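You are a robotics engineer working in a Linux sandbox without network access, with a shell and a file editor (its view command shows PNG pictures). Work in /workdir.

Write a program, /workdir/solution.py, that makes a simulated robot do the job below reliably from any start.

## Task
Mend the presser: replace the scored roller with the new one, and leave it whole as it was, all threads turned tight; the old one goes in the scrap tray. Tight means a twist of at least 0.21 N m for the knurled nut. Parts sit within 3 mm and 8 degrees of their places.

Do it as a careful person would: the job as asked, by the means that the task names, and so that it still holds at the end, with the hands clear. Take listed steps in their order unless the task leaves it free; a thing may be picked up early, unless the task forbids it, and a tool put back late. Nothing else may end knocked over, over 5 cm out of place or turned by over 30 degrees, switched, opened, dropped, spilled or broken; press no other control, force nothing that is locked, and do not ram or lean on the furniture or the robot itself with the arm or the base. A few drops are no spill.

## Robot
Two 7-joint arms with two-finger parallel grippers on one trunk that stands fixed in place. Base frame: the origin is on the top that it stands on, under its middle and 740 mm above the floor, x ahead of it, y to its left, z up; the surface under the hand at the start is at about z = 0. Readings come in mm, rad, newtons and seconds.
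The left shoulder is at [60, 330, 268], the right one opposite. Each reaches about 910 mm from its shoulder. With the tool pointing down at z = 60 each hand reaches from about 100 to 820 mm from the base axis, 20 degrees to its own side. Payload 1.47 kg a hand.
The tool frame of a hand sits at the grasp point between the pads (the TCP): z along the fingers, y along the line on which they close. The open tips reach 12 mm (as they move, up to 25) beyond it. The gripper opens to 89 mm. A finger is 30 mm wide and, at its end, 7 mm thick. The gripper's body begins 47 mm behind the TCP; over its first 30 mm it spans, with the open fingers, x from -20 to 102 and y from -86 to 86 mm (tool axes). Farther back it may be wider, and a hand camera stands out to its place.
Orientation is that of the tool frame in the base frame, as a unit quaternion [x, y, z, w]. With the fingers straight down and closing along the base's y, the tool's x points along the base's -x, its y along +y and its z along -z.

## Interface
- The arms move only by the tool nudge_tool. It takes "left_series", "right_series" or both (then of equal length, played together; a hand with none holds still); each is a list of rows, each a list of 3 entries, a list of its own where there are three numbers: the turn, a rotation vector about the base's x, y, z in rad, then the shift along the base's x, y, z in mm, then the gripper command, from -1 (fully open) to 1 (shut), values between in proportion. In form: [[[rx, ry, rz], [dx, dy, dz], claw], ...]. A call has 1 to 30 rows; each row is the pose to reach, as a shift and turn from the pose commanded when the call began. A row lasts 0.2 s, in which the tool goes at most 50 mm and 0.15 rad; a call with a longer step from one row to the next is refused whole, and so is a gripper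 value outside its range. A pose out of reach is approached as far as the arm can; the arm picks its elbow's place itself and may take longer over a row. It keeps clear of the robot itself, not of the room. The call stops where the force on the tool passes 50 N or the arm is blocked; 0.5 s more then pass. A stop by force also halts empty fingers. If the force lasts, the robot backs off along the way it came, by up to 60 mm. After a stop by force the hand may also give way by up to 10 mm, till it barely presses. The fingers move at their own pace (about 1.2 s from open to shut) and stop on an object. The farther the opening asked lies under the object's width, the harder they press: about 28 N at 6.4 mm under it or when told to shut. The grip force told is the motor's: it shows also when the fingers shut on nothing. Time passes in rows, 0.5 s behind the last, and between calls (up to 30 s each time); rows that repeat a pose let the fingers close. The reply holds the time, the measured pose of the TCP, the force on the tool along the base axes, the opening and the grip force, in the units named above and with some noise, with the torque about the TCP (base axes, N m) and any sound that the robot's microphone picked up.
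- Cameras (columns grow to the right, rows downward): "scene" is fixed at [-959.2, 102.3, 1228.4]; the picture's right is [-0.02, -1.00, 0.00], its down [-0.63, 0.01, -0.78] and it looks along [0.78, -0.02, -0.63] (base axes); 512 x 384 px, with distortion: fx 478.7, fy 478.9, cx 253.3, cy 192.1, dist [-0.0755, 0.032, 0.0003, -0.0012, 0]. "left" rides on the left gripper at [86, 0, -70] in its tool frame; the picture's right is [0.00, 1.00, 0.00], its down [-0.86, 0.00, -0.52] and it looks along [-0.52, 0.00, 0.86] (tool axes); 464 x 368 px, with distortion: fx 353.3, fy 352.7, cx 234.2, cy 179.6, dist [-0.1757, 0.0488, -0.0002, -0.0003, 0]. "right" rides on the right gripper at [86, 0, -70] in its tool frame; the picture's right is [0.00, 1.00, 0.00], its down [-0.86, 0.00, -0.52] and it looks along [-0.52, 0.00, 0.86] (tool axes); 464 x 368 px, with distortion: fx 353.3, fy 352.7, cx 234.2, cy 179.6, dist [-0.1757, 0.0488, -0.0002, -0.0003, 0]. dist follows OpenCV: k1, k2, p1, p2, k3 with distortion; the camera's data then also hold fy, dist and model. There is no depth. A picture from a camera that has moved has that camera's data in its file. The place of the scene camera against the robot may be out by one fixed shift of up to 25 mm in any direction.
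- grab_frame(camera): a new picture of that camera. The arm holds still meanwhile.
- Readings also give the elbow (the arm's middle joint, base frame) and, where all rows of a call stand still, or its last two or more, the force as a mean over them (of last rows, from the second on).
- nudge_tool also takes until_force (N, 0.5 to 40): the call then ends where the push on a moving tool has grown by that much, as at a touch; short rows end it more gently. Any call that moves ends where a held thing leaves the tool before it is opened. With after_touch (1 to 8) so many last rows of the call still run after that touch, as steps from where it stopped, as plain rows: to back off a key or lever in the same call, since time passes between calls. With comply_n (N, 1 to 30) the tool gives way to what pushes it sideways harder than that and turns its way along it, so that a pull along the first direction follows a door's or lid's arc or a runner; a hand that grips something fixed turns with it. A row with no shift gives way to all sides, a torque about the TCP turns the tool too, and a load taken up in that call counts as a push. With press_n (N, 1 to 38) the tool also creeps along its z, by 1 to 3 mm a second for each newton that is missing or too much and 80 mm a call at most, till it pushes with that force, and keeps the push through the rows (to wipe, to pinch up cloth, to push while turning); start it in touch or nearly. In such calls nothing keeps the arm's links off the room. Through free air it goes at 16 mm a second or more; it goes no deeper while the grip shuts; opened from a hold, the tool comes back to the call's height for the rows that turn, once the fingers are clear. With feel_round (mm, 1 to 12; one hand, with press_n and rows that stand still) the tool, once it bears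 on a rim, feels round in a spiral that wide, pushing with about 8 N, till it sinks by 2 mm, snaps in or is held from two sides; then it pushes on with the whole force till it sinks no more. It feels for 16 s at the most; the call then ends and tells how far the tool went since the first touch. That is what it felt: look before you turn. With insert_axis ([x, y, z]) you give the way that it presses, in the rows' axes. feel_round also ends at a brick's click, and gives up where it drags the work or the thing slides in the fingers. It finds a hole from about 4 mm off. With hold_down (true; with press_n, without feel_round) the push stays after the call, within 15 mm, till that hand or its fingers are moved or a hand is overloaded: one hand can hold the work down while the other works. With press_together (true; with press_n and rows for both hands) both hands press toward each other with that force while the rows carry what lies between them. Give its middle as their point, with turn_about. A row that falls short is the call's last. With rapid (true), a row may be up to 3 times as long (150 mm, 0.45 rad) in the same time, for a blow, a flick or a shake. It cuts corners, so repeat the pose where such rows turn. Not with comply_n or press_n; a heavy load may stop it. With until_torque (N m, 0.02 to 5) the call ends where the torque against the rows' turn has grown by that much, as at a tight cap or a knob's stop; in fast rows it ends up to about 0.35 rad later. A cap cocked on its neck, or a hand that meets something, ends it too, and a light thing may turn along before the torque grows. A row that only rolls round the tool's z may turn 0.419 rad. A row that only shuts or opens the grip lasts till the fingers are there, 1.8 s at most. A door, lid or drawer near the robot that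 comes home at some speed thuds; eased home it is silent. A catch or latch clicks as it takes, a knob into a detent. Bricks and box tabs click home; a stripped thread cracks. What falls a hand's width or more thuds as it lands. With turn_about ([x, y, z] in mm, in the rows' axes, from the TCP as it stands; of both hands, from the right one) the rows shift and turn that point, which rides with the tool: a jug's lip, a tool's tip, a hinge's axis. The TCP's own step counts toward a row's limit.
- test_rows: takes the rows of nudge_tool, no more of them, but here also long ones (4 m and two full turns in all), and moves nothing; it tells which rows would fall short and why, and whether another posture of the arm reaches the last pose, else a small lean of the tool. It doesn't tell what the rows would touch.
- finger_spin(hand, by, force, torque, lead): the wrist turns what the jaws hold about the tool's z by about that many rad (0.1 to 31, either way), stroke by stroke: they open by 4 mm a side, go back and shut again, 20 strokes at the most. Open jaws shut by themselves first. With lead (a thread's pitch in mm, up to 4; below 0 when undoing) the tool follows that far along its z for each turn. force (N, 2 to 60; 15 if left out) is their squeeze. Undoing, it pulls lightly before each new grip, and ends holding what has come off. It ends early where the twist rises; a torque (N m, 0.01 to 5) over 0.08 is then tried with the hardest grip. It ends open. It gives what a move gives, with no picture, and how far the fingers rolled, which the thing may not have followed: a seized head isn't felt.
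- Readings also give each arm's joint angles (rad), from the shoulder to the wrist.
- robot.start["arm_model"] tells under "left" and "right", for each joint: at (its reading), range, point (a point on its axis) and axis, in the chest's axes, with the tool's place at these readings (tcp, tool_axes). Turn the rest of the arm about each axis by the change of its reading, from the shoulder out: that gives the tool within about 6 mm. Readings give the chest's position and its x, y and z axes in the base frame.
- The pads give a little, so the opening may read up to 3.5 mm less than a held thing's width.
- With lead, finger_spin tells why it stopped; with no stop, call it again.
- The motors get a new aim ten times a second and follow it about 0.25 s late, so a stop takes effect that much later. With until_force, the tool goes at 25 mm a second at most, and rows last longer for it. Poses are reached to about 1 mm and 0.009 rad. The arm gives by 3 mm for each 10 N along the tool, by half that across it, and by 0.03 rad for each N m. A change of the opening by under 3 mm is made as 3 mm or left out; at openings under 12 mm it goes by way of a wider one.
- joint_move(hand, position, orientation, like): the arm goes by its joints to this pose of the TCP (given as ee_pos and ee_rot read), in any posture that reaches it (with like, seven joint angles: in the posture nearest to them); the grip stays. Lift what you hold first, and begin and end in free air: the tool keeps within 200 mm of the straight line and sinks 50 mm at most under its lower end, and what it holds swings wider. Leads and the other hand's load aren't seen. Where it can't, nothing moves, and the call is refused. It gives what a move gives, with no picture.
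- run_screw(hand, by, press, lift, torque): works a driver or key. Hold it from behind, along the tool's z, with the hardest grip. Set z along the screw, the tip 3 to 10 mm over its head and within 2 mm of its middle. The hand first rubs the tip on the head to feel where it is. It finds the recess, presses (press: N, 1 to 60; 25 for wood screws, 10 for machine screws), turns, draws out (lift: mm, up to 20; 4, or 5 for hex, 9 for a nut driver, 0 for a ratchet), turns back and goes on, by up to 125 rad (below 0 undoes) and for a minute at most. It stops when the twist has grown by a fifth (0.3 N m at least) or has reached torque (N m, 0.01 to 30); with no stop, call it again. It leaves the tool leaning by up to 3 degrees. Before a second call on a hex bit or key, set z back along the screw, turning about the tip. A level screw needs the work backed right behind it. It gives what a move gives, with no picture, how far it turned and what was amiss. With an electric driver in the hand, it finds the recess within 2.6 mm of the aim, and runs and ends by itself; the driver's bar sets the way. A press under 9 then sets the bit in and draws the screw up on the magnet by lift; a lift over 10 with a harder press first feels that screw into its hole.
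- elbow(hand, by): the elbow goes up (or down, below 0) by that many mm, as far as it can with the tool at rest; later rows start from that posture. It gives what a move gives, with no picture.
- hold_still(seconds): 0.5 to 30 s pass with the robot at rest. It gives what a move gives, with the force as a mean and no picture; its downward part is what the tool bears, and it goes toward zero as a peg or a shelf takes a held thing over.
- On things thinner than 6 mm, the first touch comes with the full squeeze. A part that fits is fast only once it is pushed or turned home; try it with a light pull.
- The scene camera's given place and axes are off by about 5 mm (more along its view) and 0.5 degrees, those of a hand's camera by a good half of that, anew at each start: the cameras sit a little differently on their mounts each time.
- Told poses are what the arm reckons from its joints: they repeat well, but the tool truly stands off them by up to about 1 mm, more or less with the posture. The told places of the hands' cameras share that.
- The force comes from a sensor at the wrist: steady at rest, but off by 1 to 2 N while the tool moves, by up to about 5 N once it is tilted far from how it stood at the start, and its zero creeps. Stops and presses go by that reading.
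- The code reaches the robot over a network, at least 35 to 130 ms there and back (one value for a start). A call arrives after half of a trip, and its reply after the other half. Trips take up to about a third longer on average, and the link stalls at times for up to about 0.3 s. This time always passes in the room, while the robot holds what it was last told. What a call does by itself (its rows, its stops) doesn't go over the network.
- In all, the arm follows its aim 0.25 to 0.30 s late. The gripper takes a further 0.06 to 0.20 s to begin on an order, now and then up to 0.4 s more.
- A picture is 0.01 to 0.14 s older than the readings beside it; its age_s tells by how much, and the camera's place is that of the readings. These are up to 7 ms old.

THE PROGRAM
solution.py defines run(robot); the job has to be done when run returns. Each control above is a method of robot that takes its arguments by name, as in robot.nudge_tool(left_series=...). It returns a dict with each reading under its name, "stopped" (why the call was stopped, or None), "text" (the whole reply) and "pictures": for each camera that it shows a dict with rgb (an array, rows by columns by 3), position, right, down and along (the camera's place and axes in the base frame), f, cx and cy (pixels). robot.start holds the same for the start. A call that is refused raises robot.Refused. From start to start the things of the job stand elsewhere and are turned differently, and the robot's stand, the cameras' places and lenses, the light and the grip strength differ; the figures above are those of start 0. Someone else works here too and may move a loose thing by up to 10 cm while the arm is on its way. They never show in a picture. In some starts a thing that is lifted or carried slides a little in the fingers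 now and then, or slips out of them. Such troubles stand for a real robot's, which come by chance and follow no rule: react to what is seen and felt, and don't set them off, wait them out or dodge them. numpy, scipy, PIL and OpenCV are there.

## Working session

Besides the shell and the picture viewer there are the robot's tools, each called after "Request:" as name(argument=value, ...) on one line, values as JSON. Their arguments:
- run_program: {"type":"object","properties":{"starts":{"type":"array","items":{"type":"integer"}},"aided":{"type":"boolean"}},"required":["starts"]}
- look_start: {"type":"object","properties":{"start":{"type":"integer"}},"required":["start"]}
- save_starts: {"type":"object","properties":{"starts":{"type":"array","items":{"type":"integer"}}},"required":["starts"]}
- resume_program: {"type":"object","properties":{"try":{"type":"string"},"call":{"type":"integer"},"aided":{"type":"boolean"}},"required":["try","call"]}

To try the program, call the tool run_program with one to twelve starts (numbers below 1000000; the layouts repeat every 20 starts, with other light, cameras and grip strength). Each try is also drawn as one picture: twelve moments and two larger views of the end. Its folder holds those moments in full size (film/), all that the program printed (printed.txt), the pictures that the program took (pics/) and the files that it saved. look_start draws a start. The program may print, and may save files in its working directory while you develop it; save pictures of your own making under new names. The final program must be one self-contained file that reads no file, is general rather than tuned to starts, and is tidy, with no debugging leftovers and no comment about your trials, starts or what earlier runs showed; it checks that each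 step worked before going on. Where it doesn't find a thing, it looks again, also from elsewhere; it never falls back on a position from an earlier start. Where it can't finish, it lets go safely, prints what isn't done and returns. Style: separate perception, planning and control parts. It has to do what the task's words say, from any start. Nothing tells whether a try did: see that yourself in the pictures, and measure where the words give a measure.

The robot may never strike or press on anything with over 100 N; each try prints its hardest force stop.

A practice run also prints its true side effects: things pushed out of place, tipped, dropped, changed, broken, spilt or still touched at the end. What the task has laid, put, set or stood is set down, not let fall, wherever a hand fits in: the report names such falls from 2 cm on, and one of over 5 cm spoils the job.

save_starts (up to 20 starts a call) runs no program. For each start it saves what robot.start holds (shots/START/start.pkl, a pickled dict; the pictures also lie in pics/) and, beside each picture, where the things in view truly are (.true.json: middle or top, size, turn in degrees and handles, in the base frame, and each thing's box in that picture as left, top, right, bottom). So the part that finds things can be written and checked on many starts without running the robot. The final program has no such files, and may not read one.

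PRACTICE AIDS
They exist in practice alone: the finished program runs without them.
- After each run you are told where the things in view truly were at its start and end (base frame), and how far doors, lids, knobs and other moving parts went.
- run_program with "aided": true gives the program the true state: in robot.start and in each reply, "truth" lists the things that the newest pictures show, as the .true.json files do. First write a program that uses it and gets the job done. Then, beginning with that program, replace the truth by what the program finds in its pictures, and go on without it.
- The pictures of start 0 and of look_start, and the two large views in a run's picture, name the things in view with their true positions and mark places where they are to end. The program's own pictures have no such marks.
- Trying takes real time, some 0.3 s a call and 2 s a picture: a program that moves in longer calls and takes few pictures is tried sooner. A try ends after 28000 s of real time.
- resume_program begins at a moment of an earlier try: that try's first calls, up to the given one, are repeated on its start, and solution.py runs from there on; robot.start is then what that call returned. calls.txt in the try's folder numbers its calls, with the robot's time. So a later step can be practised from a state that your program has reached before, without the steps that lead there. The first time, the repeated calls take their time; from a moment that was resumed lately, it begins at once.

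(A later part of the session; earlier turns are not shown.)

```bash
cd /workdir && cat src/c_plan.py
```

```text
# ======================================================================================
# Planning
# ======================================================================================

@dataclass
class Block:
    """An upright obstacle: a rectangle with rounded corners, from the table up to top."""
    centre: np.ndarray
    half: tuple
    yaw: float
    rounding: float
    top: float

    def level_gap(self, points):
        """Level distance of each point from the block's ground plan, below zero inside it."""
        offset = points[..., :2] - self.centre
        local = np.abs(offset @ unit(np.array([self.yaw, self.yaw + np.pi / 2])).T) - self.half
        return np.linalg.norm(np.maximum(local, 0), axis=-1) + np.minimum(local.max(-1), 0) - self.rounding

    def gap(self, points):
        return np.maximum(self.level_gap(points), points[..., 2] - self.top)


def post(centre, radius, top):
    return Block(np.array(centre[:2], float), (0, 0), 0.0, radius, top)


def level_gap(blocks, points):
    return np.min([block.level_gap(points) for block in blocks], axis=0)


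MAP_STEP = 5.0
UNKNOWN_TOP, WALL_TOP = 280.0, 400.0    # how high things on ground not seen to be bare may be: as a rule, and at most
WAY_MARGIN = 16.0
ARM_FEET = [post((60, 330), 65, 400), post((60, -330), 65, 400)]
MAST, MAST_FOOT, MAST_CLAMP = post((0, 0), 25, 700), post((0, 0), 47, 50), Block(np.array([-18.0, 0]), (92, 30), 0.0, 0, 108)
FOREARM_RADIUS = 48.0
# Balls round the forearm: how far from the wrist, toward the elbow joint, along that joint and along the wrist joint.
FOREARM_BALLS = np.array([(back, 0, side * by_elbow, side * by_wrist) for side in (-1, 1) for back, by_elbow, by_wrist in
                          ((0, 0, 45), (70, 0, 45), (140, 0, 0), (220, 25, 0), (310, 55, 0))]
                         + [(FOREARM, 1, side * 90, 0) for side in (-1, 1)])
LEANS = (0.0, -0.17, 0.17, -0.3, 0.35, -0.45, 0.5)
STANCE_TWISTS = np.radians(np.arange(-150, 151, 15))


def hand_outline(opening):
    """Points on fingertips, links, body, camera and wrist, in the tool frame."""
    half = opening / 2
    layers = [(-15, 15, half - 9, half + 8, 22, 6), (-15, 15, half, half + 28, -12, 7), (-20, 20, 0, half + 42, -30, 15),
              (-20, 102, 0, 45, -PALM, 15), (-42, 115, 0, 50, -77, 20)]
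    hand = [(x, side * y, z) for x0, x1, y0, y1, z, step in layers for side in (-1, 1)
            for x in np.linspace(x0, x1, int((x1 - x0) / 15) + 2) for y in np.linspace(y0, y1, int((y1 - y0) / step) + 2)]
    wrist = [(*(48 * unit(k * np.pi / 4)), -z) for k in range(8) for z in np.arange(110, WRIST + 60, 32)]
    return np.array(hand + wrist)


def placed(outline, poses):
    """The points of an outline, given in the tool frame, at each of the poses."""
    return np.array([outline @ axes.T + point for point, axes in poses])


class Scene:
    """What has been seen: where the things are and where the table is bare."""

    def __init__(self):
        self.axle = self.beam_angle = self.tray = None
        self.axle_bare = False
        self.loose = {}                 # the poses of the parts that are off the presser
        self.last_seen = {}
        self.grid = level_grid(MIDDLE, 0, 700, MAP_STEP)
        self.distances = np.full(self.grid.shape[:2], np.inf)

    def map_ground(self, views):
        """Marks as unknown all ground that is neither seen to be bare nor under a known thing."""
        free = np.any([view.bare_behind(self.grid) for view in views], axis=0)
        free |= level_gap(self.fixtures() + self.loose_blocks(), self.grid) < 20
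        unknown = cv2.morphologyEx((~free).astype(np.uint8), cv2.MORPH_OPEN, np.ones((5, 5)))
        self.distances = MAP_STEP * (cv2.distanceTransform(1 - unknown, cv2.DIST_L2, 5) - cv2.distanceTransform(unknown, cv2.DIST_L2, 5))

    def room(self, points):
        """Level distance of each point from unknown ground, below zero over it."""
        cells = np.clip(np.rint((points[..., :2] - self.grid[0, 0, :2]) / MAP_STEP), 0, len(self.grid) - 1).astype(int)
        return self.distances[cells[..., 1], cells[..., 0]]

    def presser(self):
        """The beam, its clamps and the axle with what is on it."""
        along = unit(self.beam_angle)
        beam = Block(self.axle + along * (BEAM_BACK + BEAM_FRONT) / 2, ((BEAM_FRONT - BEAM_BACK) / 2, BEAM_HALF_WIDTH),
                     self.beam_angle, 0, BEAM_TOP)
        clamps = [Block(self.axle + along * way, CLAMP_HALF, self.beam_angle, 0, CLAMP_TOP) for way in CLAMPS]
        stack = [(10, STUD_TOP)] if self.axle_bare else [(OLD_ROLLER.radius, 105), (WASHER.radius, NUT.seat + NUT.height)]
        return [beam] + clamps + [post(self.axle, radius, top) for radius, top in stack]

    def tray_blocks(self):
        """The tray's floor and its four walls."""
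        centre, yaw = self.tray
        walls = [Block(centre + TRAY_HALF[k % 2] * unit(yaw + k * np.pi / 2), (0, TRAY_HALF[1 - k % 2]),
                       yaw + k * np.pi / 2, 4, TRAY_RIM) for k in range(4)]
        return [Block(centre, tuple(TRAY_HALF), yaw, 0, TRAY_FLOOR)] + walls

    def fixtures(self):
        return ARM_FEET + [MAST, MAST_FOOT, MAST_CLAMP] + self.presser() + self.tray_blocks()

    def loose_blocks(self, without=None):
        return [post(pose.spot, pose.part.radius + pose.lying * pose.part.height / 4, pose.top)
                for pose in self.loose.values() if pose.part is not without]

    def surfaces(self):
        """The levels that a part may rest on, each with a test of whether points lie over it."""
        beam, floor, axle = self.presser()[0], self.tray_blocks()[0], post(self.axle, OLD_ROLLER.radius, STUD_TOP)
        solids = ARM_FEET + [MAST_FOOT, beam, floor]
        return [(0.0, lambda points: (level_gap(solids, points) > 0) & (self.room(points) > 0)),
                (TRAY_FLOOR, lambda points: floor.level_gap(points) < 0),
                (BEAM_TOP, lambda points: (beam.level_gap(points) < 0) & (axle.level_gap(points) > 0))]

    def skyline(self, points):
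        """Height of what stands near each point; a loose part counts wherever someone may have pushed it."""
        tops = [block.top * (block.level_gap(points) < 20) for block in self.fixtures() if block.top < HIGH]
        tops += [block.top * (block.level_gap(points) < 100) for block in self.loose_blocks()]
        return np.max(tops + [UNKNOWN_TOP * (self.room(points) < 12)], axis=0)

    def raise_way(self, arm, poses, floor):
        """Sets the poses of a way just high enough, and not under floor, for arm and load to clear all below them."""
        hands, level = placed(arm.outline, poses), poses[0][0][2]
        needed = np.maximum(np.minimum(level + (self.skyline(hands) + WAY_MARGIN - hands[..., 2]).max(1), HIGH), floor)
        order = np.arange(len(poses))
        heights = np.maximum((needed - 35 * np.maximum(np.abs(order[:, None] - order) - 1, 0)).max(1), level - 35 * order)
        return [(at(point, z), axes) for (point, axes), z in zip(poses, heights)]

    def way(self, arm, spot, twist, lean, floor=0.0):
        """Poses to over a spot, just high enough for the things on the way and, with an empty hand, down to travel height."""
        level = [(arm.aim, arm.axes)] + arm.arc(at(spot, arm.aim[2]), twist, lean)
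        if not arm.held:
            floor = np.linspace(max(arm.aim[2], TRAVEL_HEIGHT), TRAVEL_HEIGHT, len(level))
        way = self.raise_way(arm, level, floor)
        way = arm.line(way[0][0]) + way[1:]
        return way if arm.held else way + arm.line(at(spot, TRAVEL_HEIGHT), start=way[-1])

    def doubtful(self, arm, poses):
        """For each pose, whether the hand is close to something that may stand on unknown ground."""
        hands = placed(arm.outline, poses)
        return ((self.room(hands) < 12) & (hands[..., 2] < WALL_TOP)).any(1)

    def crowding(self, arm, poses):
        """By how much the forearm lacks room: at the worst place on a way, plus at its end."""
        balls = arm.forearms(poses)
        tops = np.where(FOREARM_BALLS[:, 0] > FOREARM / 2, WALL_TOP, UNKNOWN_TOP)
        gaps = [np.hypot(np.maximum(0, self.room(balls)), np.maximum(0, balls[..., 2] - tops))]
        gaps += [block.gap(balls) for block in self.presser()]
        lack = np.maximum(0, FOREARM_RADIUS + 15 - np.min(gaps, axis=(0, 2)))
        return lack.max() + lack[-1]


def best_first(costs, surcharge):
    """The choices in the order of cost plus surcharge; the surcharge, never negative, is reckoned only where it matters."""
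    queue = sorted((cost, k, False, choice) for k, (choice, cost) in enumerate(costs.items()))
    while queue:
        cost, k, final, choice = heappop(queue)
        if final:
            yield choice
        else:
            heappush(queue, (cost + surcharge(*choice), k, True, choice))


def stretch_cost(arm, spot):
    """Low where an arm works at ease; close to its foot the elbow swings far out behind."""
    radius = distance(spot, arm.base)
    return 2.0 * max(0, 245 - radius) + 0.02 * abs(radius - 380) + 0.5 * max(0, radius - 620)


def stance_costs(scene, arm, part, point, twists, lean, opening):
    """For each twist, how cramped the arm is round a part with its TCP at point; infinite where it does not fit."""
    tools = [tool_axes(arm.azimuth(point) + twist, lean) for twist in twists]
    hands = placed(hand_outline(opening), product([point], tools))
    known = np.min([block.gap(hands) for block in scene.fixtures() + scene.loose_blocks(part)], axis=(0, 2))
    room = scene.room(hands).min(-1)
    gaps = np.minimum(known, room + 6)
    shoulder = np.linalg.norm(hands[..., :2] - arm.base * [1, -1], axis=-1).min(-1)
    stretch = np.array([stretch_cost(arm, point - WRIST * tool[:, 2]) for tool in tools])
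    costs = (np.maximum(0, 25 - gaps) + 15 * np.maximum(0, 3 - gaps) + np.maximum(0, 20 - room)
             + 0.5 * np.maximum(0, 160 - shoulder) + 3 * np.abs(twists) + stretch)
    return np.where((gaps > (-8 if lean < RIGHTING_LEAN else 12)) & (stretch < 40) & (np.abs(twists) < 2.7), costs, np.inf)


@dataclass(frozen=True)
class Stance:
    """A way to take a part: with which arm, how turned and leant, and by what hold."""
    arm: "Arm"
    twist: float
    lean: float
    hold: Hold

    def point(self, pose):
        return pose.grip_point(self.hold, self.lean)

    def likeness(self, other):
        """From 0 for stances that have nothing in common to 1 for the same."""
        alike = self.arm is other.arm and abs(self.twist - other.twist) < 0.4
        return alike * (2 + (self.lean == other.lean) + (self.hold == other.hold)) / 4


def rank_stances(scene, arms, pose):
    """Ways to take a part in that pose, each with its cost."""
    costs, part = {}, pose.part
    for arm, lean, hold in product(arms, LEANS, pose.holds()):
        point = pose.grip_point(hold, lean)
        azimuth = arm.azimuth(point)
        twists = wrap(pose.yaw - azimuth + (np.arange(2) + hold.endwise / 2) * np.pi) if pose.lying else STANCE_TWISTS
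        for twist, cost in zip(twists, stance_costs(scene, arm, part, point, twists, lean, part.opening - hold.narrower)):
            if cost < np.inf:
                manner = 40 * abs(lean + 0.35) - 45 if pose.rights_from(azimuth + twist, lean) else 100 * abs(lean)
                costs[Stance(arm, twist, lean, hold)] = cost + manner + hold.cost
    return costs


def rank_parking(scene, arm, taker, lean):
    """Costs of laying the held part, with that lean, on bare spots where taker gets it, by (spot, twist, lean).

    A part that is laid on its side needs room for the hand that is to stand it up.
    """
    part, spots = arm.held, level_grid(scene.axle, 0, 360, 30.0).reshape(-1, 3)[:, :2]
    room, gaps = scene.room(spots), level_gap(scene.fixtures(), spots)
    cramp = np.maximum(0, 200 - level_gap(ARM_FEET, spots)) + np.maximum(0, 130 - MAST.level_gap(spots))
    length = np.linalg.norm(spots - arm.aim[:2], axis=-1) + np.linalg.norm(spots - scene.axle, axis=-1)
    spot_costs = 0.15 * np.maximum(0, 130 - room) + 0.2 * np.maximum(0, 80 - gaps) + 0.3 * cramp + 0.05 * length
    bare = (room > 65) & (gaps > 45) & (level_gap(scene.loose_blocks(part) + ARM_FEET, spots) > part.radius + 35)
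    twists, costs = np.radians(np.arange(-120, 121, 30)), {}
    for k in sorted(np.flatnonzero(bare), key=lambda k: spot_costs[k]):
        spot = tuple(spots[k])
        if len(costs) < 200 and stretch_cost(taker, spot) < 10:
            stances = stance_costs(scene, arm, part, at(spot, arm.hang_at(lean)), twists, lean, arm.release_opening)
            if arm.load_lies and lean < RIGHTING_LEAN:
                stances += 150 + stance_costs(scene, arm, part, at(spot, LYING_GRIP), wrap(twists + arm.load_yaw), -0.3, part.opening)
            costs |= {(spot, twist, lean): spot_costs[k] + cost + 2 * abs(twist - arm.twist)
                      for twist, cost in zip(twists, stances) if cost < np.inf}
    return costs


def longest_run(values, allowed):
    """First and last value of the longest unbroken run of allowed ones."""
    runs = [[value for value, _ in run] for ok, run in groupby(zip(values, allowed), lambda pair: pair[1]) if ok]
    run = max(runs, key=len, default=[0.0])
    return run[0], run[-1]


class HoleSearch:
    """Keeps the odds of where a bore lies against its pin while tries come down beside it."""

    def __init__(self, play, spread):
        steps = np.arange(-5, 5.1, 0.2)
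        self.grid = np.stack(np.meshgrid(steps, steps), -1)
        self.odds = (1 + (self.grid ** 2).sum(-1) / (2 * spread ** 2)) ** -2
        self.play = play

    def missed(self, offset):
        self.odds *= np.where(np.linalg.norm(self.grid - offset, axis=-1) < self.play, 0.15, 1)

    def best(self):
        chance = cv2.GaussianBlur(self.odds, (0, 0), 2.5 * self.play)
        return self.grid[np.unravel_index(chance.argmax(), chance.shape)]
```

```bash
cd /workdir && cat src/d_arm.py; cat src/z_dev.py; cat build.sh
```

```text
# ======================================================================================
# Control: one arm
# ======================================================================================

class Chain:
    """The joints of one arm, used to name a posture and to foresee where the forearm will be."""

    def __init__(self, start, side):
        model, chest = start["arm_model"][side], np.array(start["chest position"])
        self.readings, self.axes, self.limits = np.array(model["at"]), np.array(model["axis"]), np.array(model["range"]).T
        self.points, self.tcp = np.array(model["point"]) + chest, np.array(model["tcp"]) + chest
        self.tool = np.array(model["tool_axes"]).T

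    def forward(self, angles):
        """A point on each joint's axis, those axes, the TCP and the tool's axes."""
        turn, shift, joints = np.eye(3), np.zeros(3), []
        turns = Rotation.from_rotvec(self.axes * (angles - self.readings)[:, None]).as_matrix()
        for axis, point, joint in zip(self.axes, self.points, turns):
            joints.append((turn @ point + shift, turn @ axis))
            shift, turn = shift + turn @ (point - joint @ point), turn @ joint
        return *np.swapaxes(joints, 0, 1), turn @ self.tcp + shift, turn @ self.tool

    def error(self, angles, point, axes):
        tcp, tool = self.forward(angles)[2:]
        return np.r_[(point - tcp) / 300, Rotation.from_matrix(axes @ tool.T).as_rotvec()]

    def upright_posture(self, point, azimuth):
        """Joint angles for a tool that points down, with the elbow straight above the arm."""
        fit = least_squares(lambda free: self.error(np.insert(free, 2, 0), point, tool_axes(azimuth)),
                            [self.axes[0, 2] * azimuth, -0.3, 2, 0, 1.3, 0])
        return np.insert(fit.x, 2, 0)

    def follow(self, angles, poses):
        """The joint angles at each of the poses, for an arm that turns its joints as little as it can."""
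        for pose in poses:
            free = np.ones(len(angles), bool)
            for _ in range(2):
                points, axes, tcp, _ = self.forward(angles)
                rates = np.vstack([np.cross(axes, tcp - points).T / 300, axes.T]) * free
                wanted = angles + rates.T @ np.linalg.solve(rates @ rates.T + 1e-3 * np.eye(6), self.error(angles, *pose))
                angles = np.clip(wanted, *self.limits)
                free = angles == wanted
            yield angles

    def forearm(self, angles):
        """Middles of the balls that enclose the forearm, in the order of FOREARM_BALLS."""
        points, axes = self.forward(angles)[:2]
        back = axes[4] * np.sign(axes[4] @ (points[3] - points[5]))
        return points[5] + FOREARM_BALLS @ [back, points[3] - points[5] - FOREARM * back, axes[3], axes[5]]


def way_passed(poses, point, axes):
    """The way through the poses in fine steps, as far as the one that lies nearest to a measured pose."""
    way = [(p0 + (p1 - p0) * k, Rotation.from_rotvec(Rotation.from_matrix(a1 @ a0.T).as_rotvec() * k).as_matrix() @ a0)
           for (p0, a0), (p1, a1) in zip(poses, poses[1:]) for k in np.linspace(0, 1, 21)]
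    return way[:1 + np.argmin([np.sum((p - point) ** 2) + 2000 * np.sum((a - axes) ** 2) for p, a in way])]


class Arm:
    """Moves one hand, keeping track of the pose that it was last told."""

    def __init__(self, robot, side):
        self.robot, self.side = robot, side
        self.chain = Chain(robot.start, side)
        self.base = self.chain.points[0, :2]
        self.rest_point = at(self.base + [175, 70 * np.sign(self.base[1])], REST_HEIGHT)
        self.mount = np.zeros(6)        # shift and turn of the camera against its told place
        self.axle = None                # where this arm's own readings put the axle
        self.twists = (0.0, 0.0)        # between which it can work at the axle
        self.table_tint = None
        self.claw, self.held, self.held_width = -1.0, None, 0.0
        self.load = np.zeros((0, 3))    # points on the held part, in the tool frame
        self.load_yaw = None            # of a part that was taken lying, against the heading
        self.load_rights = False
        self.offset = np.zeros(3)       # of the held part's axis from the TCP, in the tool frame
        self.adopt(robot.start)

    def read(self, name):
        return self.reply[f"{self.side}_{name}"]

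    @property
    def tcp(self):
        return np.array(self.read("ee_pos"), float)

    @property
    def tool(self):
        return Rotation.from_quat(self.read("ee_rot")).as_matrix()

    @property
    def heading(self):
        return np.arctan2(self.axes[0, 1], -self.axes[1, 1])

    @property
    def twist(self):
        return wrap(self.heading - self.azimuth(self.aim))

    @property
    def lean(self):
        return np.arcsin(self.axes[2, 0])

    @property
    def mid_twist(self):
        return sum(self.twists) / 2

    @property
    def stroke(self):
        return self.twists[1] - self.twists[0]

    @property
    def climb(self):
        """How far the nut travels along its thread in one stroke."""
        return self.stroke * THREAD_PITCH / (2 * np.pi)

    @property
    def hang(self):
        return self.hang_at(self.lean)

    @property
    def underside(self):
        return self.tcp[2] - self.hang

    @property
    def resting(self):
        return np.linalg.norm(self.aim - self.rest_point) < 10

    @property
    def outline(self):
        """Points on the hand and on its load, also as that would hang after sliding down in the fingers."""
        hand = hand_outline(self.read("grip_width"))
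        return np.vstack([hand, self.load, self.load - self.held.height / 3 * self.axes[2]]) if self.held else hand

    @property
    def over_stud(self):
        """Height of the TCP at which the held part is clear of the stud even if it has slid down."""
        return STUD_TOP + self.hang + self.held.height / 3 + 4

    @property
    def load_lies(self):
        return self.load_yaw is not None

    @property
    def release_opening(self):
        return min(FULL_OPENING, max(self.held.opening, self.held_width + 18))

    @property
    def has_slid(self):
        return self.read("grip_width") < self.held_width - 2.5

    @property
    def holds_well(self):
        return abs(self.lean) < 0.1 and not self.load_lies and self.hang < self.held.grip + 8

    def hang_at(self, lean):
        """How far the held part reaches below the TCP when the hand has that lean."""
        return -(self.load @ tool_axes(0, lean)[2]).min()

    def azimuth(self, point):
        return np.arctan2(point[1] - self.base[1], point[0] - self.base[0])

    def adopt(self, reply):
        """Takes the measured pose as the commanded one, as the robot does after a stop."""
        self.reply = reply
        self.aim, self.axes = self.tcp, self.tool

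    def rows(self, poses):
        return {f"{self.side}_series": [
            [Rotation.from_matrix(axes @ self.axes.T).as_rotvec().tolist(), (point - self.aim).tolist(), self.claw]
            for point, axes in poses]}

    def play(self, poses, **options):
        """Runs through the poses; tells whether a guard among the options ended the move."""
        for first in range(0, len(poses), 30):
            batch = poses[first:first + 30]
            self.reply = self.robot.nudge_tool(**self.rows(batch), **options)
            stopped, short = self.reply["stopped"] or "", "out of reach" in self.reply["text"]
            passed = way_passed([(self.aim, self.axes)] + batch, self.tcp, self.tool) if stopped else []
            if short or "measured one" in stopped or "feel_round" in options:
                self.adopt(self.reply)
            elif stopped:
                self.aim, self.axes = passed[-1]
            else:
                self.aim, self.axes = batch[-1]
            if "press_n" in options:
                self.aim = at(self.aim, self.tcp[2])
            self.check_hold()
            if "asked" in stopped or stopped and "feel_round" in options:
                return True
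            if "blocked" in stopped:
                self.reply = self.robot.nudge_tool(**self.rows(passed[::-7][:9]))
                self.aim, self.axes = passed[::-7][:9][-1]
            if stopped or short and np.linalg.norm(self.aim - batch[-1][0]) > 3:
                raise Blocked(f"the {self.side} arm stopped: {stopped or 'out of reach'}")
        return False

    def check_hold(self):
        if self.held and (self.read("grip_width") < 18 or "left the tool" in (self.reply["stopped"] or "")):
            part, self.held = self.held, None
            raise Lost(part, self.tcp[:2])

    def line(self, point, step=35.0, start=None):
        origin, axes = start or (self.aim, self.axes)
        count = max(1, int(np.ceil(np.linalg.norm(point - origin) / step)))
        return [(origin + (point - origin) * k / count, axes) for k in range(1, count + 1)]

    def arc(self, point, twist=0.0, lean=0.0, coarse=1):
        """Poses on a way round the arm's foot, so that the hand never cuts across it."""
        old = np.array([distance(self.aim, self.base), self.azimuth(self.aim), self.aim[2], self.twist, self.lean])
        new = np.array([distance(point, self.base), self.azimuth(point), point[2], twist, lean])
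        out, around, up, twisting, leaning = new - old
        count = int(np.ceil(max(0.1, np.linalg.norm([out, around * max(old[0], new[0]), up]) / 32,
                                np.hypot(around + twisting, leaning) / 0.13) / coarse))
        return [(at(self.base + r * unit(a), z), tool_axes(a + t, l))
                for r, a, z, t, l in np.linspace(old, new, count + 1)[1:]]

    def slide(self, point, step=35.0, **options):
        return self.play(self.line(point, step), **options)

    def rise(self, z, step=25.0):
        if self.aim[2] < z - 1:
            self.slide(at(self.aim, z), step)

    def lower(self, z, force=5.0, step=4.0):
        """Goes straight down to z; tells whether something was touched on the way."""
        return self.slide(at(self.aim, z), step, until_force=force)

    def glide(self, poses, gently=False):
        if self.play(poses, **({"until_force": 10} if gently else {})):
            raise Blocked(f"the {self.side} hand met something on its way")
        self.aim = self.aim + 0.15 * (self.tcp - self.aim)     # in free air a lasting difference is drift

    def swing(self, point, twist=0.0, lean=0.0):
        self.glide(self.arc(point, twist, lean))

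    def roll(self, angle, climb=0.0, step=0.3, **options):
        """Turns about the upright axis of what the jaws hold, rising by climb on the way."""
        pivot, count = self.aim + self.axes @ self.offset, int(np.ceil(abs(angle) / step))
        turns = [(tool_axes(self.heading + angle * k), k) for k in np.arange(1, count + 1) / count]
        return self.play([(pivot - axes @ self.offset + [0, 0, climb * k], axes) for axes, k in turns], **options)

    def forearms(self, poses):
        """Where the balls round the forearm will be at each of the poses."""
        return np.array([self.chain.forearm(angles) for angles in self.chain.follow(np.array(self.read("joint angles")), poses)])

    def can_play(self, poses):
        some = [poses[k] for k in np.linspace(0, len(poses) - 1, min(len(poses), 30)).round().astype(int)]
        return "every row is in reach" in self.robot.test_rows(**self.rows(some))["text"]

    def reaches(self, point, twist, lean=0.0, leeway=0.0):
        """Whether the hand gets to point by a swing at travel height and a way straight down, with leeway round both."""
        poses = self.arc(at(point, TRAVEL_HEIGHT), twist, lean, coarse=4)
        top, axes = poses[-1]
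        descent = np.vstack([[top] * 3, np.linspace(top, point, 12), [point] * 3])
        return self.can_play(poses + [(stop + at(leeway * unit(k * np.pi / 2), 0), axes) for k, stop in enumerate(descent)])

    def get_clear(self, z=TRAVEL_HEIGHT):
        """Rises to z, stepping aside where the robot's own body is in the way."""
        for _ in range(4):
            try:
                return self.rise(z)
            except Blocked:
                aside = np.subtract(MIDDLE, self.aim[:2])
                self.slide(self.aim + at(25 * aside / np.linalg.norm(aside), 0), 5, until_force=8)
        self.unwind(self.rest_point)

    def unwind(self, point):
        """Goes to point by the joints, with the elbow upright and the wrist in mid-range."""
        azimuth = self.azimuth(point)
        self.reply = self.robot.joint_move(
            hand=self.side, position=point.tolist(),
            orientation=Rotation.from_matrix(tool_axes(azimuth)).as_quat().tolist(),
            like=self.chain.upright_posture(point, azimuth).tolist())
        if self.reply["stopped"]:
            self.adopt(self.reply)
            self.check_hold()
            raise Blocked(f"the {self.side} arm stopped: {self.reply['stopped']}")
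        self.aim, self.axes = point, tool_axes(azimuth)
        self.check_hold()

    def rest(self):
        """Goes high up beside the trunk, out of the other arm's way."""
        if not self.resting:
            try:
                self.get_clear(HIGH)
                self.swing(at(self.base + 260 * unit(self.azimuth(self.aim)), REST_HEIGHT))
                self.swing(self.rest_point)
            except Blocked:
                self.unwind(self.rest_point)

    def open(self, width):
        self.held, self.offset = None, np.zeros(3)
        self.claw = max(-1.0, 1 - 2 * width / FULL_OPENING)
        self.play([(self.aim, self.axes)])

    def grasp(self, pose, hold=Hold()):
        """Shuts the jaws on a part in that pose; tells whether they stopped at its width."""
        part, self.claw = pose.part, 1.0
        least, most = (part.height - 5, part.height + 9) if hold.endwise else (2 * part.face - 6, 2 * part.radius + 1.5)
        self.play([(self.aim, self.axes)] * 3)
        note("  grasp", part.name, self.read("grip_width")) if hold != Hold() or pose.lying or not least < self.read("grip_width") < most else None
        if least < self.read("grip_width") < most:
            self.held, self.held_width = part, self.read("grip_width")
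            self.load = (pose.surface() - self.tcp) @ tool_axes(self.heading, self.lean)
            self.load_yaw = pose.yaw - self.heading if pose.lying else None
            self.load_rights = pose.rights_from(self.heading, self.lean)
            self.offset = np.array([(pose.spot - self.tcp[:2]) @ unit(self.heading), 0, 0])
        return self.held is part

    def look(self):
        self.reply = self.robot.hold_still(seconds=0.5)
        self.check_hold()
        picture = self.robot.grab_frame(camera=self.side)["pictures"][self.side]
        view = View(picture, self.mount, self.table_tint)
        self.table_tint = view.table_tint
        return view


# ---- development only ----
import pickle, sys, traceback
LOG = []; SHOTS = []; STATE = dict(clock=0, step='', n=0, things={})
def fmt(x):
    if isinstance(x, (float, np.floating)): return '%.2f' % x
    if isinstance(x, (np.ndarray, list, tuple)): return '[' + ' '.join(fmt(y) for y in x) + ']'
    return str(x)
def note(*a):
    if a[0] == 'STEP': STATE['step'] = a[1]
    LOG.append('%d %.0fs ' % (STATE['n'], STATE['clock']) + ' '.join(fmt(x) for x in a))
class Spy:
    def __init__(s, robot): s.r = robot; s.start = robot.start; s.Refused = robot.Refused
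    def __getattr__(s, name):
        def call(**kw):
            o = getattr(s.r, name)(**kw); STATE['n'] += 1; STATE['clock'] = o.get('clock', STATE['clock'])
            side = kw.get('hand') or kw.get('camera') or ('left' if 'left_series' in kw else 'right')
            odd = [l for l in o['text'].split('\n') if any(k in l for k in ('leant', 'sound', 'heard', 'microphone', 'out of reach', 'fall short', 'slid', 'slip'))]
            if name == 'test_rows': odd = []; STATE['fails'] = STATE.get('fails', 0) + ('fall short' in o['text'])
            f = sys._getframe(1).f_locals.get('self')
            if isinstance(f, Arm) and name in ('nudge_tool', 'hold_still'):
                side = f.side; w = o[side + '_grip_width']
                if f.held and STATE.get('w') and abs(w - STATE['w']) > (1.9 if f.held is NUT else 0.9): note('  ! width', STATE['w'], '->', w, f.held.name, o[side + '_ee_pos'])
                STATE["w"] = w if f.claw == 1 else None
            if (o.get('stopped') and 'as was asked' not in o['stopped']) or odd or name == 'finger_spin':
                note('  >', name, side, o.get('stopped'), odd[:2], o.get(side + '_ee_pos'), o.get(side + '_grip_width'), o.get('fingers rolled', ''))
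            if name == 'grab_frame':
                d = dict(o['pictures'][side]); f = sys._getframe(2); arm = sys._getframe(1).f_locals['self']
                d.update(side=side, n=STATE['n'], step=STATE['step'], fn=f.f_code.co_name, truth=o.get('truth'), pos=arm.tcp, rot=arm.read('ee_rot'), w=arm.read('grip_width'),
                         mount=arm.mount, tint=arm.table_tint, held=arm.held and arm.held.name, hang=arm.held and arm.hang, axle=arm.axle, q=arm.read('joint angles'))
                d['rgb'] = cv2.imencode('.png', d['rgb'])[1]; SHOTS.append(d)
                for t in o.get('truth') or []:
                    if 'centre' not in t: continue
                    old = STATE['things'].get(t['name']); mine = d['held'] and d['held'].replace('new ', '') == t['name']
                    if mine: note('    in hand', t['name'], np.round((np.array(t['centre']) - d['pos']) @ Rotation.from_quat(d['rot']).as_matrix(), 1), 'tilt', t['tilt'], 'w', d['w'])
                    elif old and (np.abs(np.subtract(old['centre'], t['centre'])).max() > 2 or abs(old['tilt'] - t['tilt']) > 3): note('    now', t['name'], t['centre'], 'tilt', t['tilt'], 'was', old['centre'])
                    STATE['things'][t['name']] = t
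            return o
        return call
real_run = run
def run(robot):
    try: real_run(Spy(robot))
    except BaseException: print(traceback.format_exc()[-1500:])
    finally:
        open('log.txt', 'w').write('\n'.join(LOG) + '\n'); pickle.dump(SHOTS, open('shots.pkl', 'wb'))
cd /workdir
if [ "$1" = final ]; then cat src/[a-e]_*.py | grep -vE '^\s*note\(' > solution.py
elif [ -n "$1" ]; then cat src/[a-e]_*.py stage/$1.py src/z_dev.py > solution.py
else cat src/[a-e]_*.py src/z_dev.py > solution.py; fi
python -c "import ast;ast.parse(open('solution.py').read())"
```

```bash
cd /workdir && sed -n 1,300p src/e_job.py
```

```text
# ======================================================================================
# Control: the job
# ======================================================================================

STATIONS = [("left", (340, 400)), ("left", (250, 150)), ("right", (330, 20)), ("right", (190, -110))]
MORE_STATIONS = [("right", (330, -200)), ("right", (480, 0)), ("left", (480, 250)), ("left", (200, 560))]
NOOKS = [(20, 170), (-10, -150)]    # beside the trunk, where no station looks
TWISTS = np.linspace(-2.1, 2.1, 13)
ATTEMPTS = 6


class Job:
    """The steps of the job. Each one may be begun again after a mishap."""

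    def __init__(self, robot):
        self.robot = robot
        self.hands = {side: Arm(robot, side) for side in ("left", "right")}
        self.arms = list(self.hands.values())
        self.workers = []               # the arms that can work at the axle, the best one first
        self.scene = Scene()
        self.failures = []              # tries to take a part, as (part, spot, stance)
        self.nut_level = NUT.seat       # of the nut's underside, as far as it has been turned

    def steps(self):
        return [("finding the presser, the tray and the new roller", self.get_ready),
                ("taking off the nut", self.remove_nut),
                ("taking off the washer", self.remove_washer),
                ("putting the scored roller in the scrap tray", self.scrap_old_roller),
                ("fitting the new roller", self.fit_roller),
                ("refitting the washer", self.fit_washer),
                ("refitting and tightening the nut", self.fit_nut)]

    def report(self, trouble):
        note("TROUBLE", trouble)
        print(f"Trouble: {trouble}.")
        if isinstance(trouble, Lost):
            self.scene.last_seen[trouble.part] = trouble.place

    def attempt(self, step):
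        """Does a step, clearing up and beginning it again when it goes wrong; tells whether it got done."""
        for _ in range(ATTEMPTS):
            try:
                step()
                return True
            except (Trouble, self.robot.Refused) as trouble:
                self.report(trouble)
                self.for_each_arm(self.empty_hand)
        return False

    def for_each_arm(self, action):
        for arm in self.arms:
            try:
                action(arm)
            except (Trouble, self.robot.Refused) as trouble:
                self.report(trouble)

    def empty_hand(self, arm):
        """Leaves a held part on the axle if it is caught there, else lays it down; ends high and open."""
        arm.reply = self.robot.hold_still(seconds=2)
        if arm.held and arm.read("grip_width") > 18:
            threaded = distance(arm.aim, self.scene.axle) < 15 and arm.aim[2] < arm.over_stud
            if not threaded or not arm.slide(at(arm.aim, arm.over_stud), 4, until_force=12):
                try:
                    self.park(arm)
                except Trouble:
                    if arm.held:
                        arm.lower(arm.hang - 3)
        if arm.claw == 1:
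            arm.open(max(NUT.opening, arm.read("grip_width") + 20))
        arm.get_clear()

    # ---- looking ---------------------------------------------------------------------

    def use(self, arm):
        for other in self.arms:
            if other is not arm:
                other.rest()
        return arm

    def worker(self):
        """The working arm that is already out, else the best one."""
        return self.use(min(self.workers, key=lambda arm: arm.resting))

    def overview(self, arm, place, spot):
        """A picture of a spot from high above place, or None if the arm does not get there."""
        away = np.subtract(place, spot)
        twist = wrap(np.arctan2(away[1], away[0]) - arm.azimuth(place)) if away.any() else 0.0
        tilt = np.arctan(np.linalg.norm(away) / (SURVEY_HEIGHT + 100))
        if abs(twist) > np.pi / 2:
            twist, tilt = wrap(twist + np.pi), -tilt
        self.use(arm).get_clear(HIGH)
        way = arm.arc(at(place, SURVEY_HEIGHT), twist, CAMERA_DOWN_LEAN - tilt)
        if not arm.can_play(way):
            return None
        arm.glide(way)
        return arm.look()

    def overviews(self, stations):
        return filter(None, (self.overview(self.hands[side], spot, spot) for side, spot in stations))

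    def look_down_at(self, spot):
        """A picture of a spot from as near above it as a hand gets, or None."""
        for place in np.linspace(spot, MIDDLE, 4):
            for arm in sorted(self.arms, key=lambda arm: stretch_cost(arm, place) + 10 * arm.resting):
                if place[0] > 100 and stretch_cost(arm, place) < 20 and (view := self.overview(arm, place, spot)):
                    return view
        return None

    def get_ready(self):
        scene = self.scene
        for arm in self.arms:
            arm.rise(REST_HEIGHT)
            arm.unwind(arm.rest_point)
        views = []
        for stations in (STATIONS, MORE_STATIONS):
            views += self.overviews(stations)
            presser, scene.tray = find_presser(views), find_tray(views)
            if presser and scene.tray:
                break
        else:
            raise Trouble("the presser or the tray was not found")
        scene.axle, scene.beam_angle = presser
        self.search(NEW_ROLLER, views)
        scene.map_ground(views)
        for arm in self.arms:
            self.use(arm).rest()
            arm.twists = longest_run(TWISTS, [arm.reaches(at(scene.axle, NUT.seat + NUT.grip), t) for t in TWISTS])
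            note("twists", arm.side, arm.twists)
        self.workers = sorted((arm for arm in self.arms if arm.stroke > 1.3),
                              key=lambda arm: (arm.stroke < 3, stretch_cost(arm, scene.axle)))
        if not self.workers:
            raise Trouble("no hand gets to the nut")
        for arm in reversed(self.workers):
            self.sight_axle(self.use(arm))

    def sight_axle(self, arm):
        """Looks at the stud from all round, which gives its place and the camera's mounting."""
        views, pixels, spot = [], [], self.scene.axle
        (low, high), middle = arm.twists, arm.mid_twist
        for z, twist in ((300, middle), (215, middle), (215, high), (185, high), (185, middle), (185, low), (215, low)):
            arm.swing(at(spot, z), twist)
            view = arm.look()
            stud = find_stud(view, spot, 18)
            if stud is not None:
                views.append(view)
                pixels.append(view.project(at(stud, STUD_TOP)))
                spot = stud if len(views) == 1 else spot
        arm.rise(TRAVEL_HEIGHT)
        if len(views) < 4:
            raise Trouble("the nut was not seen on the presser")
        arm.axle, arm.mount = calibrate(views, pixels, spot)
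        note('cal', arm.side, len(views), arm.axle, arm.mount[:3], np.degrees(arm.mount[3:]))
        self.scene.axle = arm.axle

    def search(self, part, views=()):
        """Finds a loose part: in the given pictures, where it was last seen, or all over."""
        scene = self.scene
        last = [scene.last_seen[part]] if part in scene.last_seen else []
        for view in filter(None, chain(views, map(self.look_down_at, last), self.overviews(STATIONS),
                                       map(self.look_down_at, NOOKS), self.overviews(MORE_STATIONS))):
            pose, score = find_loose(view, part, scene.surfaces())
            note("search", part.name, score, pose and (pose.spot, pose.level, pose.yaw))
            if score > 0.45 and pose.lying and distance(pose.spot, view.position) > 130:
                pose, score = find_loose(self.look_down_at(pose.spot) or view, part, scene.surfaces())
                note("closer", part.name, score, pose and (pose.spot, pose.level, pose.yaw))
            if score > 0.62:
                scene.loose[part] = pose
                return
        raise Trouble(f"the {part.name} was not found")

    def topmost(self, *expected):
        """The uppermost part on the axle; looks from other sides when it is none of those expected."""
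        arm = self.worker()
        for twist in (arm.mid_twist, arm.mid_twist + 0.4 * arm.stroke, arm.mid_twist - 0.4 * arm.stroke):
            self.travel(arm, arm.axle, twist)
            part = topmost_part(arm.look(), arm.axle, self.scene.beam_angle)
            note("topmost", part and part.name)
            if part in expected:
                self.scene.axle_bare = part is None
                return part
        raise Trouble(f"the axle shows {'the ' + part.name if part else 'no part'} uppermost")

    def sight_tray(self):
        """Looks down at the tray, following it if it has been moved; gives the picture and a stance over the tray."""
        for _ in range(4):
            centre = self.scene.tray[0]
            stance = self.stance(Pose(OLD_ROLLER, centre, TRAY_FLOOR + 10), self.workers)
            arm, heading = stance.arm, stance.arm.azimuth(centre) + stance.twist
            arm.get_clear(HIGH)
            arm.swing(at(centre + (25 - 380 * stance.lean) * unit(heading), HIGH), stance.twist, stance.lean)
            view = arm.look()
            tray = find_tray([view], centre, 250)
            if tray and distance(tray[0], centre) < 20:
                self.scene.tray = tray
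                return view, stance
            self.scene.tray = tray or find_tray(list(self.overviews(STATIONS))) or self.scene.tray
        raise Trouble("the tray was not found")

    # ---- taking and laying down ------------------------------------------------------

    def travel(self, arm, spot, twist, lean=0.0):
        """Goes over a spot, with a part as low as the way allows, and gently wherever the hand may meet something."""
        scene = self.scene
        way, higher = (scene.way(arm, spot, twist, lean, floor) for floor in (0, TRAVEL_HEIGHT))
        if arm.held and (scene.crowding(arm, way) > scene.crowding(arm, higher) + 50 or not arm.can_play(way)):
            way = higher
        note("way", arm.held.name, arm.aim, spot, [int(p[2]) for p, _ in way]) if arm.held else None
        doubts = scene.doubtful(arm, way)
        note("  gently", doubts.sum(), len(doubts)) if doubts.any() else None
        for gently, stretch in groupby(zip(doubts, way), lambda pair: pair[0]):
            arm.glide([pose for _, pose in stretch], gently)

    def stance(self, pose, arms, preferred=()):
        """The stance best suited to take a part in that pose among those that can be reached and have not failed."""
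        @cache
        def crowding(stance):
            arm, point = stance.arm, stance.point(pose)
            way = self.scene.way(arm, point, stance.twist, stance.lean)
            return self.scene.crowding(arm, way + arm.line(point, start=way[-1]))

        failed = [stance for part, spot, stance in self.failures if part is pose.part and distance(spot, pose.spot) < 15]
        costs = {(stance, leeway): cost + 45 * sum(map(stance.likeness, failed)) - 40 * (stance.arm in preferred) - 2 * leeway
                 for stance, cost in rank_stances(self.scene, arms, pose).items() for leeway in (16, 3)}
        for stance, leeway in best_first(costs, lambda stance, leeway: 0.4 * crowding(stance)):
            self.use(stance.arm).get_clear()
            if stance.arm.reaches(stance.point(pose), stance.twist, stance.lean, leeway):
                note("stance", pose.part.name, stance.arm.side, stance.twist, stance.lean, stance.hold.cost, costs[stance, leeway] + 32, crowding(stance), pose.spot, leeway)
                return stance
        raise Trouble(f"no hand gets to where the {pose.part.name} is needed")

    def pick_up(self, part, takers):
        """Takes a loose part, following it if it has been moved; gives the arm that holds it."""
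        loose = self.scene.loose
        for _ in range(6):
            if part not in loose:
                self.search(part)
            pose = loose[part]
            stance = self.stance(pose, self.arms, takers)
            arm = stance.arm
            self.failures.append((part, pose.spot, stance))
            arm.open(part.opening - stance.hold.narrower)
            self.travel(arm, stance.point(pose), stance.twist, stance.lean)
            arm.lower(min(TRAVEL_HEIGHT, pose.top + 220 + 330 * min(stance.lean, 0)) - 1)
            if self.close_in(stance, part) and arm.grasp(loose[part], stance.hold):
                del loose[part], self.failures[-1]
                arm.rise(arm.aim[2] + WAY_MARGIN, 8)
                return arm
            if pose.lying:
                loose.pop(part, None)
            arm.open(part.opening - stance.hold.narrower)
            arm.get_clear()
        raise Trouble(f"the {part.name} could not be picked up")

    def fetch(self, part, takers):
        """Gives one of those arms holding the part upright from straight above, by way of a better spot if need be."""
        for _ in range(5):
            arm = self.pick_up(part, takers)
            if arm in takers and arm.holds_well:
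                return arm
            self.park(arm, takers[0])
        raise Trouble(f"the {part.name} could not be taken from straight above")

    def close_in(self, stance, part):
        """Comes down round a part in stages, looking before each; tells whether it got there."""
        scene, arm = self.scene, stance.arm
        top = scene.loose[part].top
        for stage, (z, leeway) in enumerate(((top + 60, 20), (top + 18, 8), (0, 4))):
            expected = scene.loose.pop(part)
            scene.last_seen[part] = expected.spot
            pose = find_again(arm.look(), expected, scene.surfaces())
            note("see", part.name, pose and (pose.spot - expected.spot, pose.level, pose.yaw))
            if pose or stage > 0:
                scene.loose[part] = pose or expected
            if not pose or pose.level != expected.level or distance(pose.spot, expected.spot) > leeway:
                return False
            point = stance.point(pose)
            arm.slide(at(point, arm.aim[2]))
            if arm.lower(max(z, point[2]), step=5):
                note("  touched", arm.tcp, point)
                return False
        return True

    def set_down(self, arm, level):
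        """Lowers the held part till it stands on that level and lets go; tells whether it did."""
        part, rest, spot, lies = arm.held, level + arm.hang, arm.aim[:2], arm.load_lies and arm.lean < 1
        arm.slide(at(spot, min(arm.aim[2], rest + 90)))
        touched = (arm.aim[2] > rest + 20 and arm.lower(rest + 12, 6, 5)) or arm.lower(rest - 6, 4, 2)
        note("down", part.name, touched, arm.tcp[2] - rest)
        if not touched or arm.tcp[2] > rest + (28 if part.height > 50 else 12):
            arm.rise(arm.aim[2] + WAY_MARGIN)
            return False
        arm.open(arm.release_opening)
        self.scene.last_seen[part] = spot
        if not lies:
            self.scene.loose[part] = Pose(part, spot, level)
        arm.rise(level + part.height + 40, 15)
        arm.get_clear()
        return True
```

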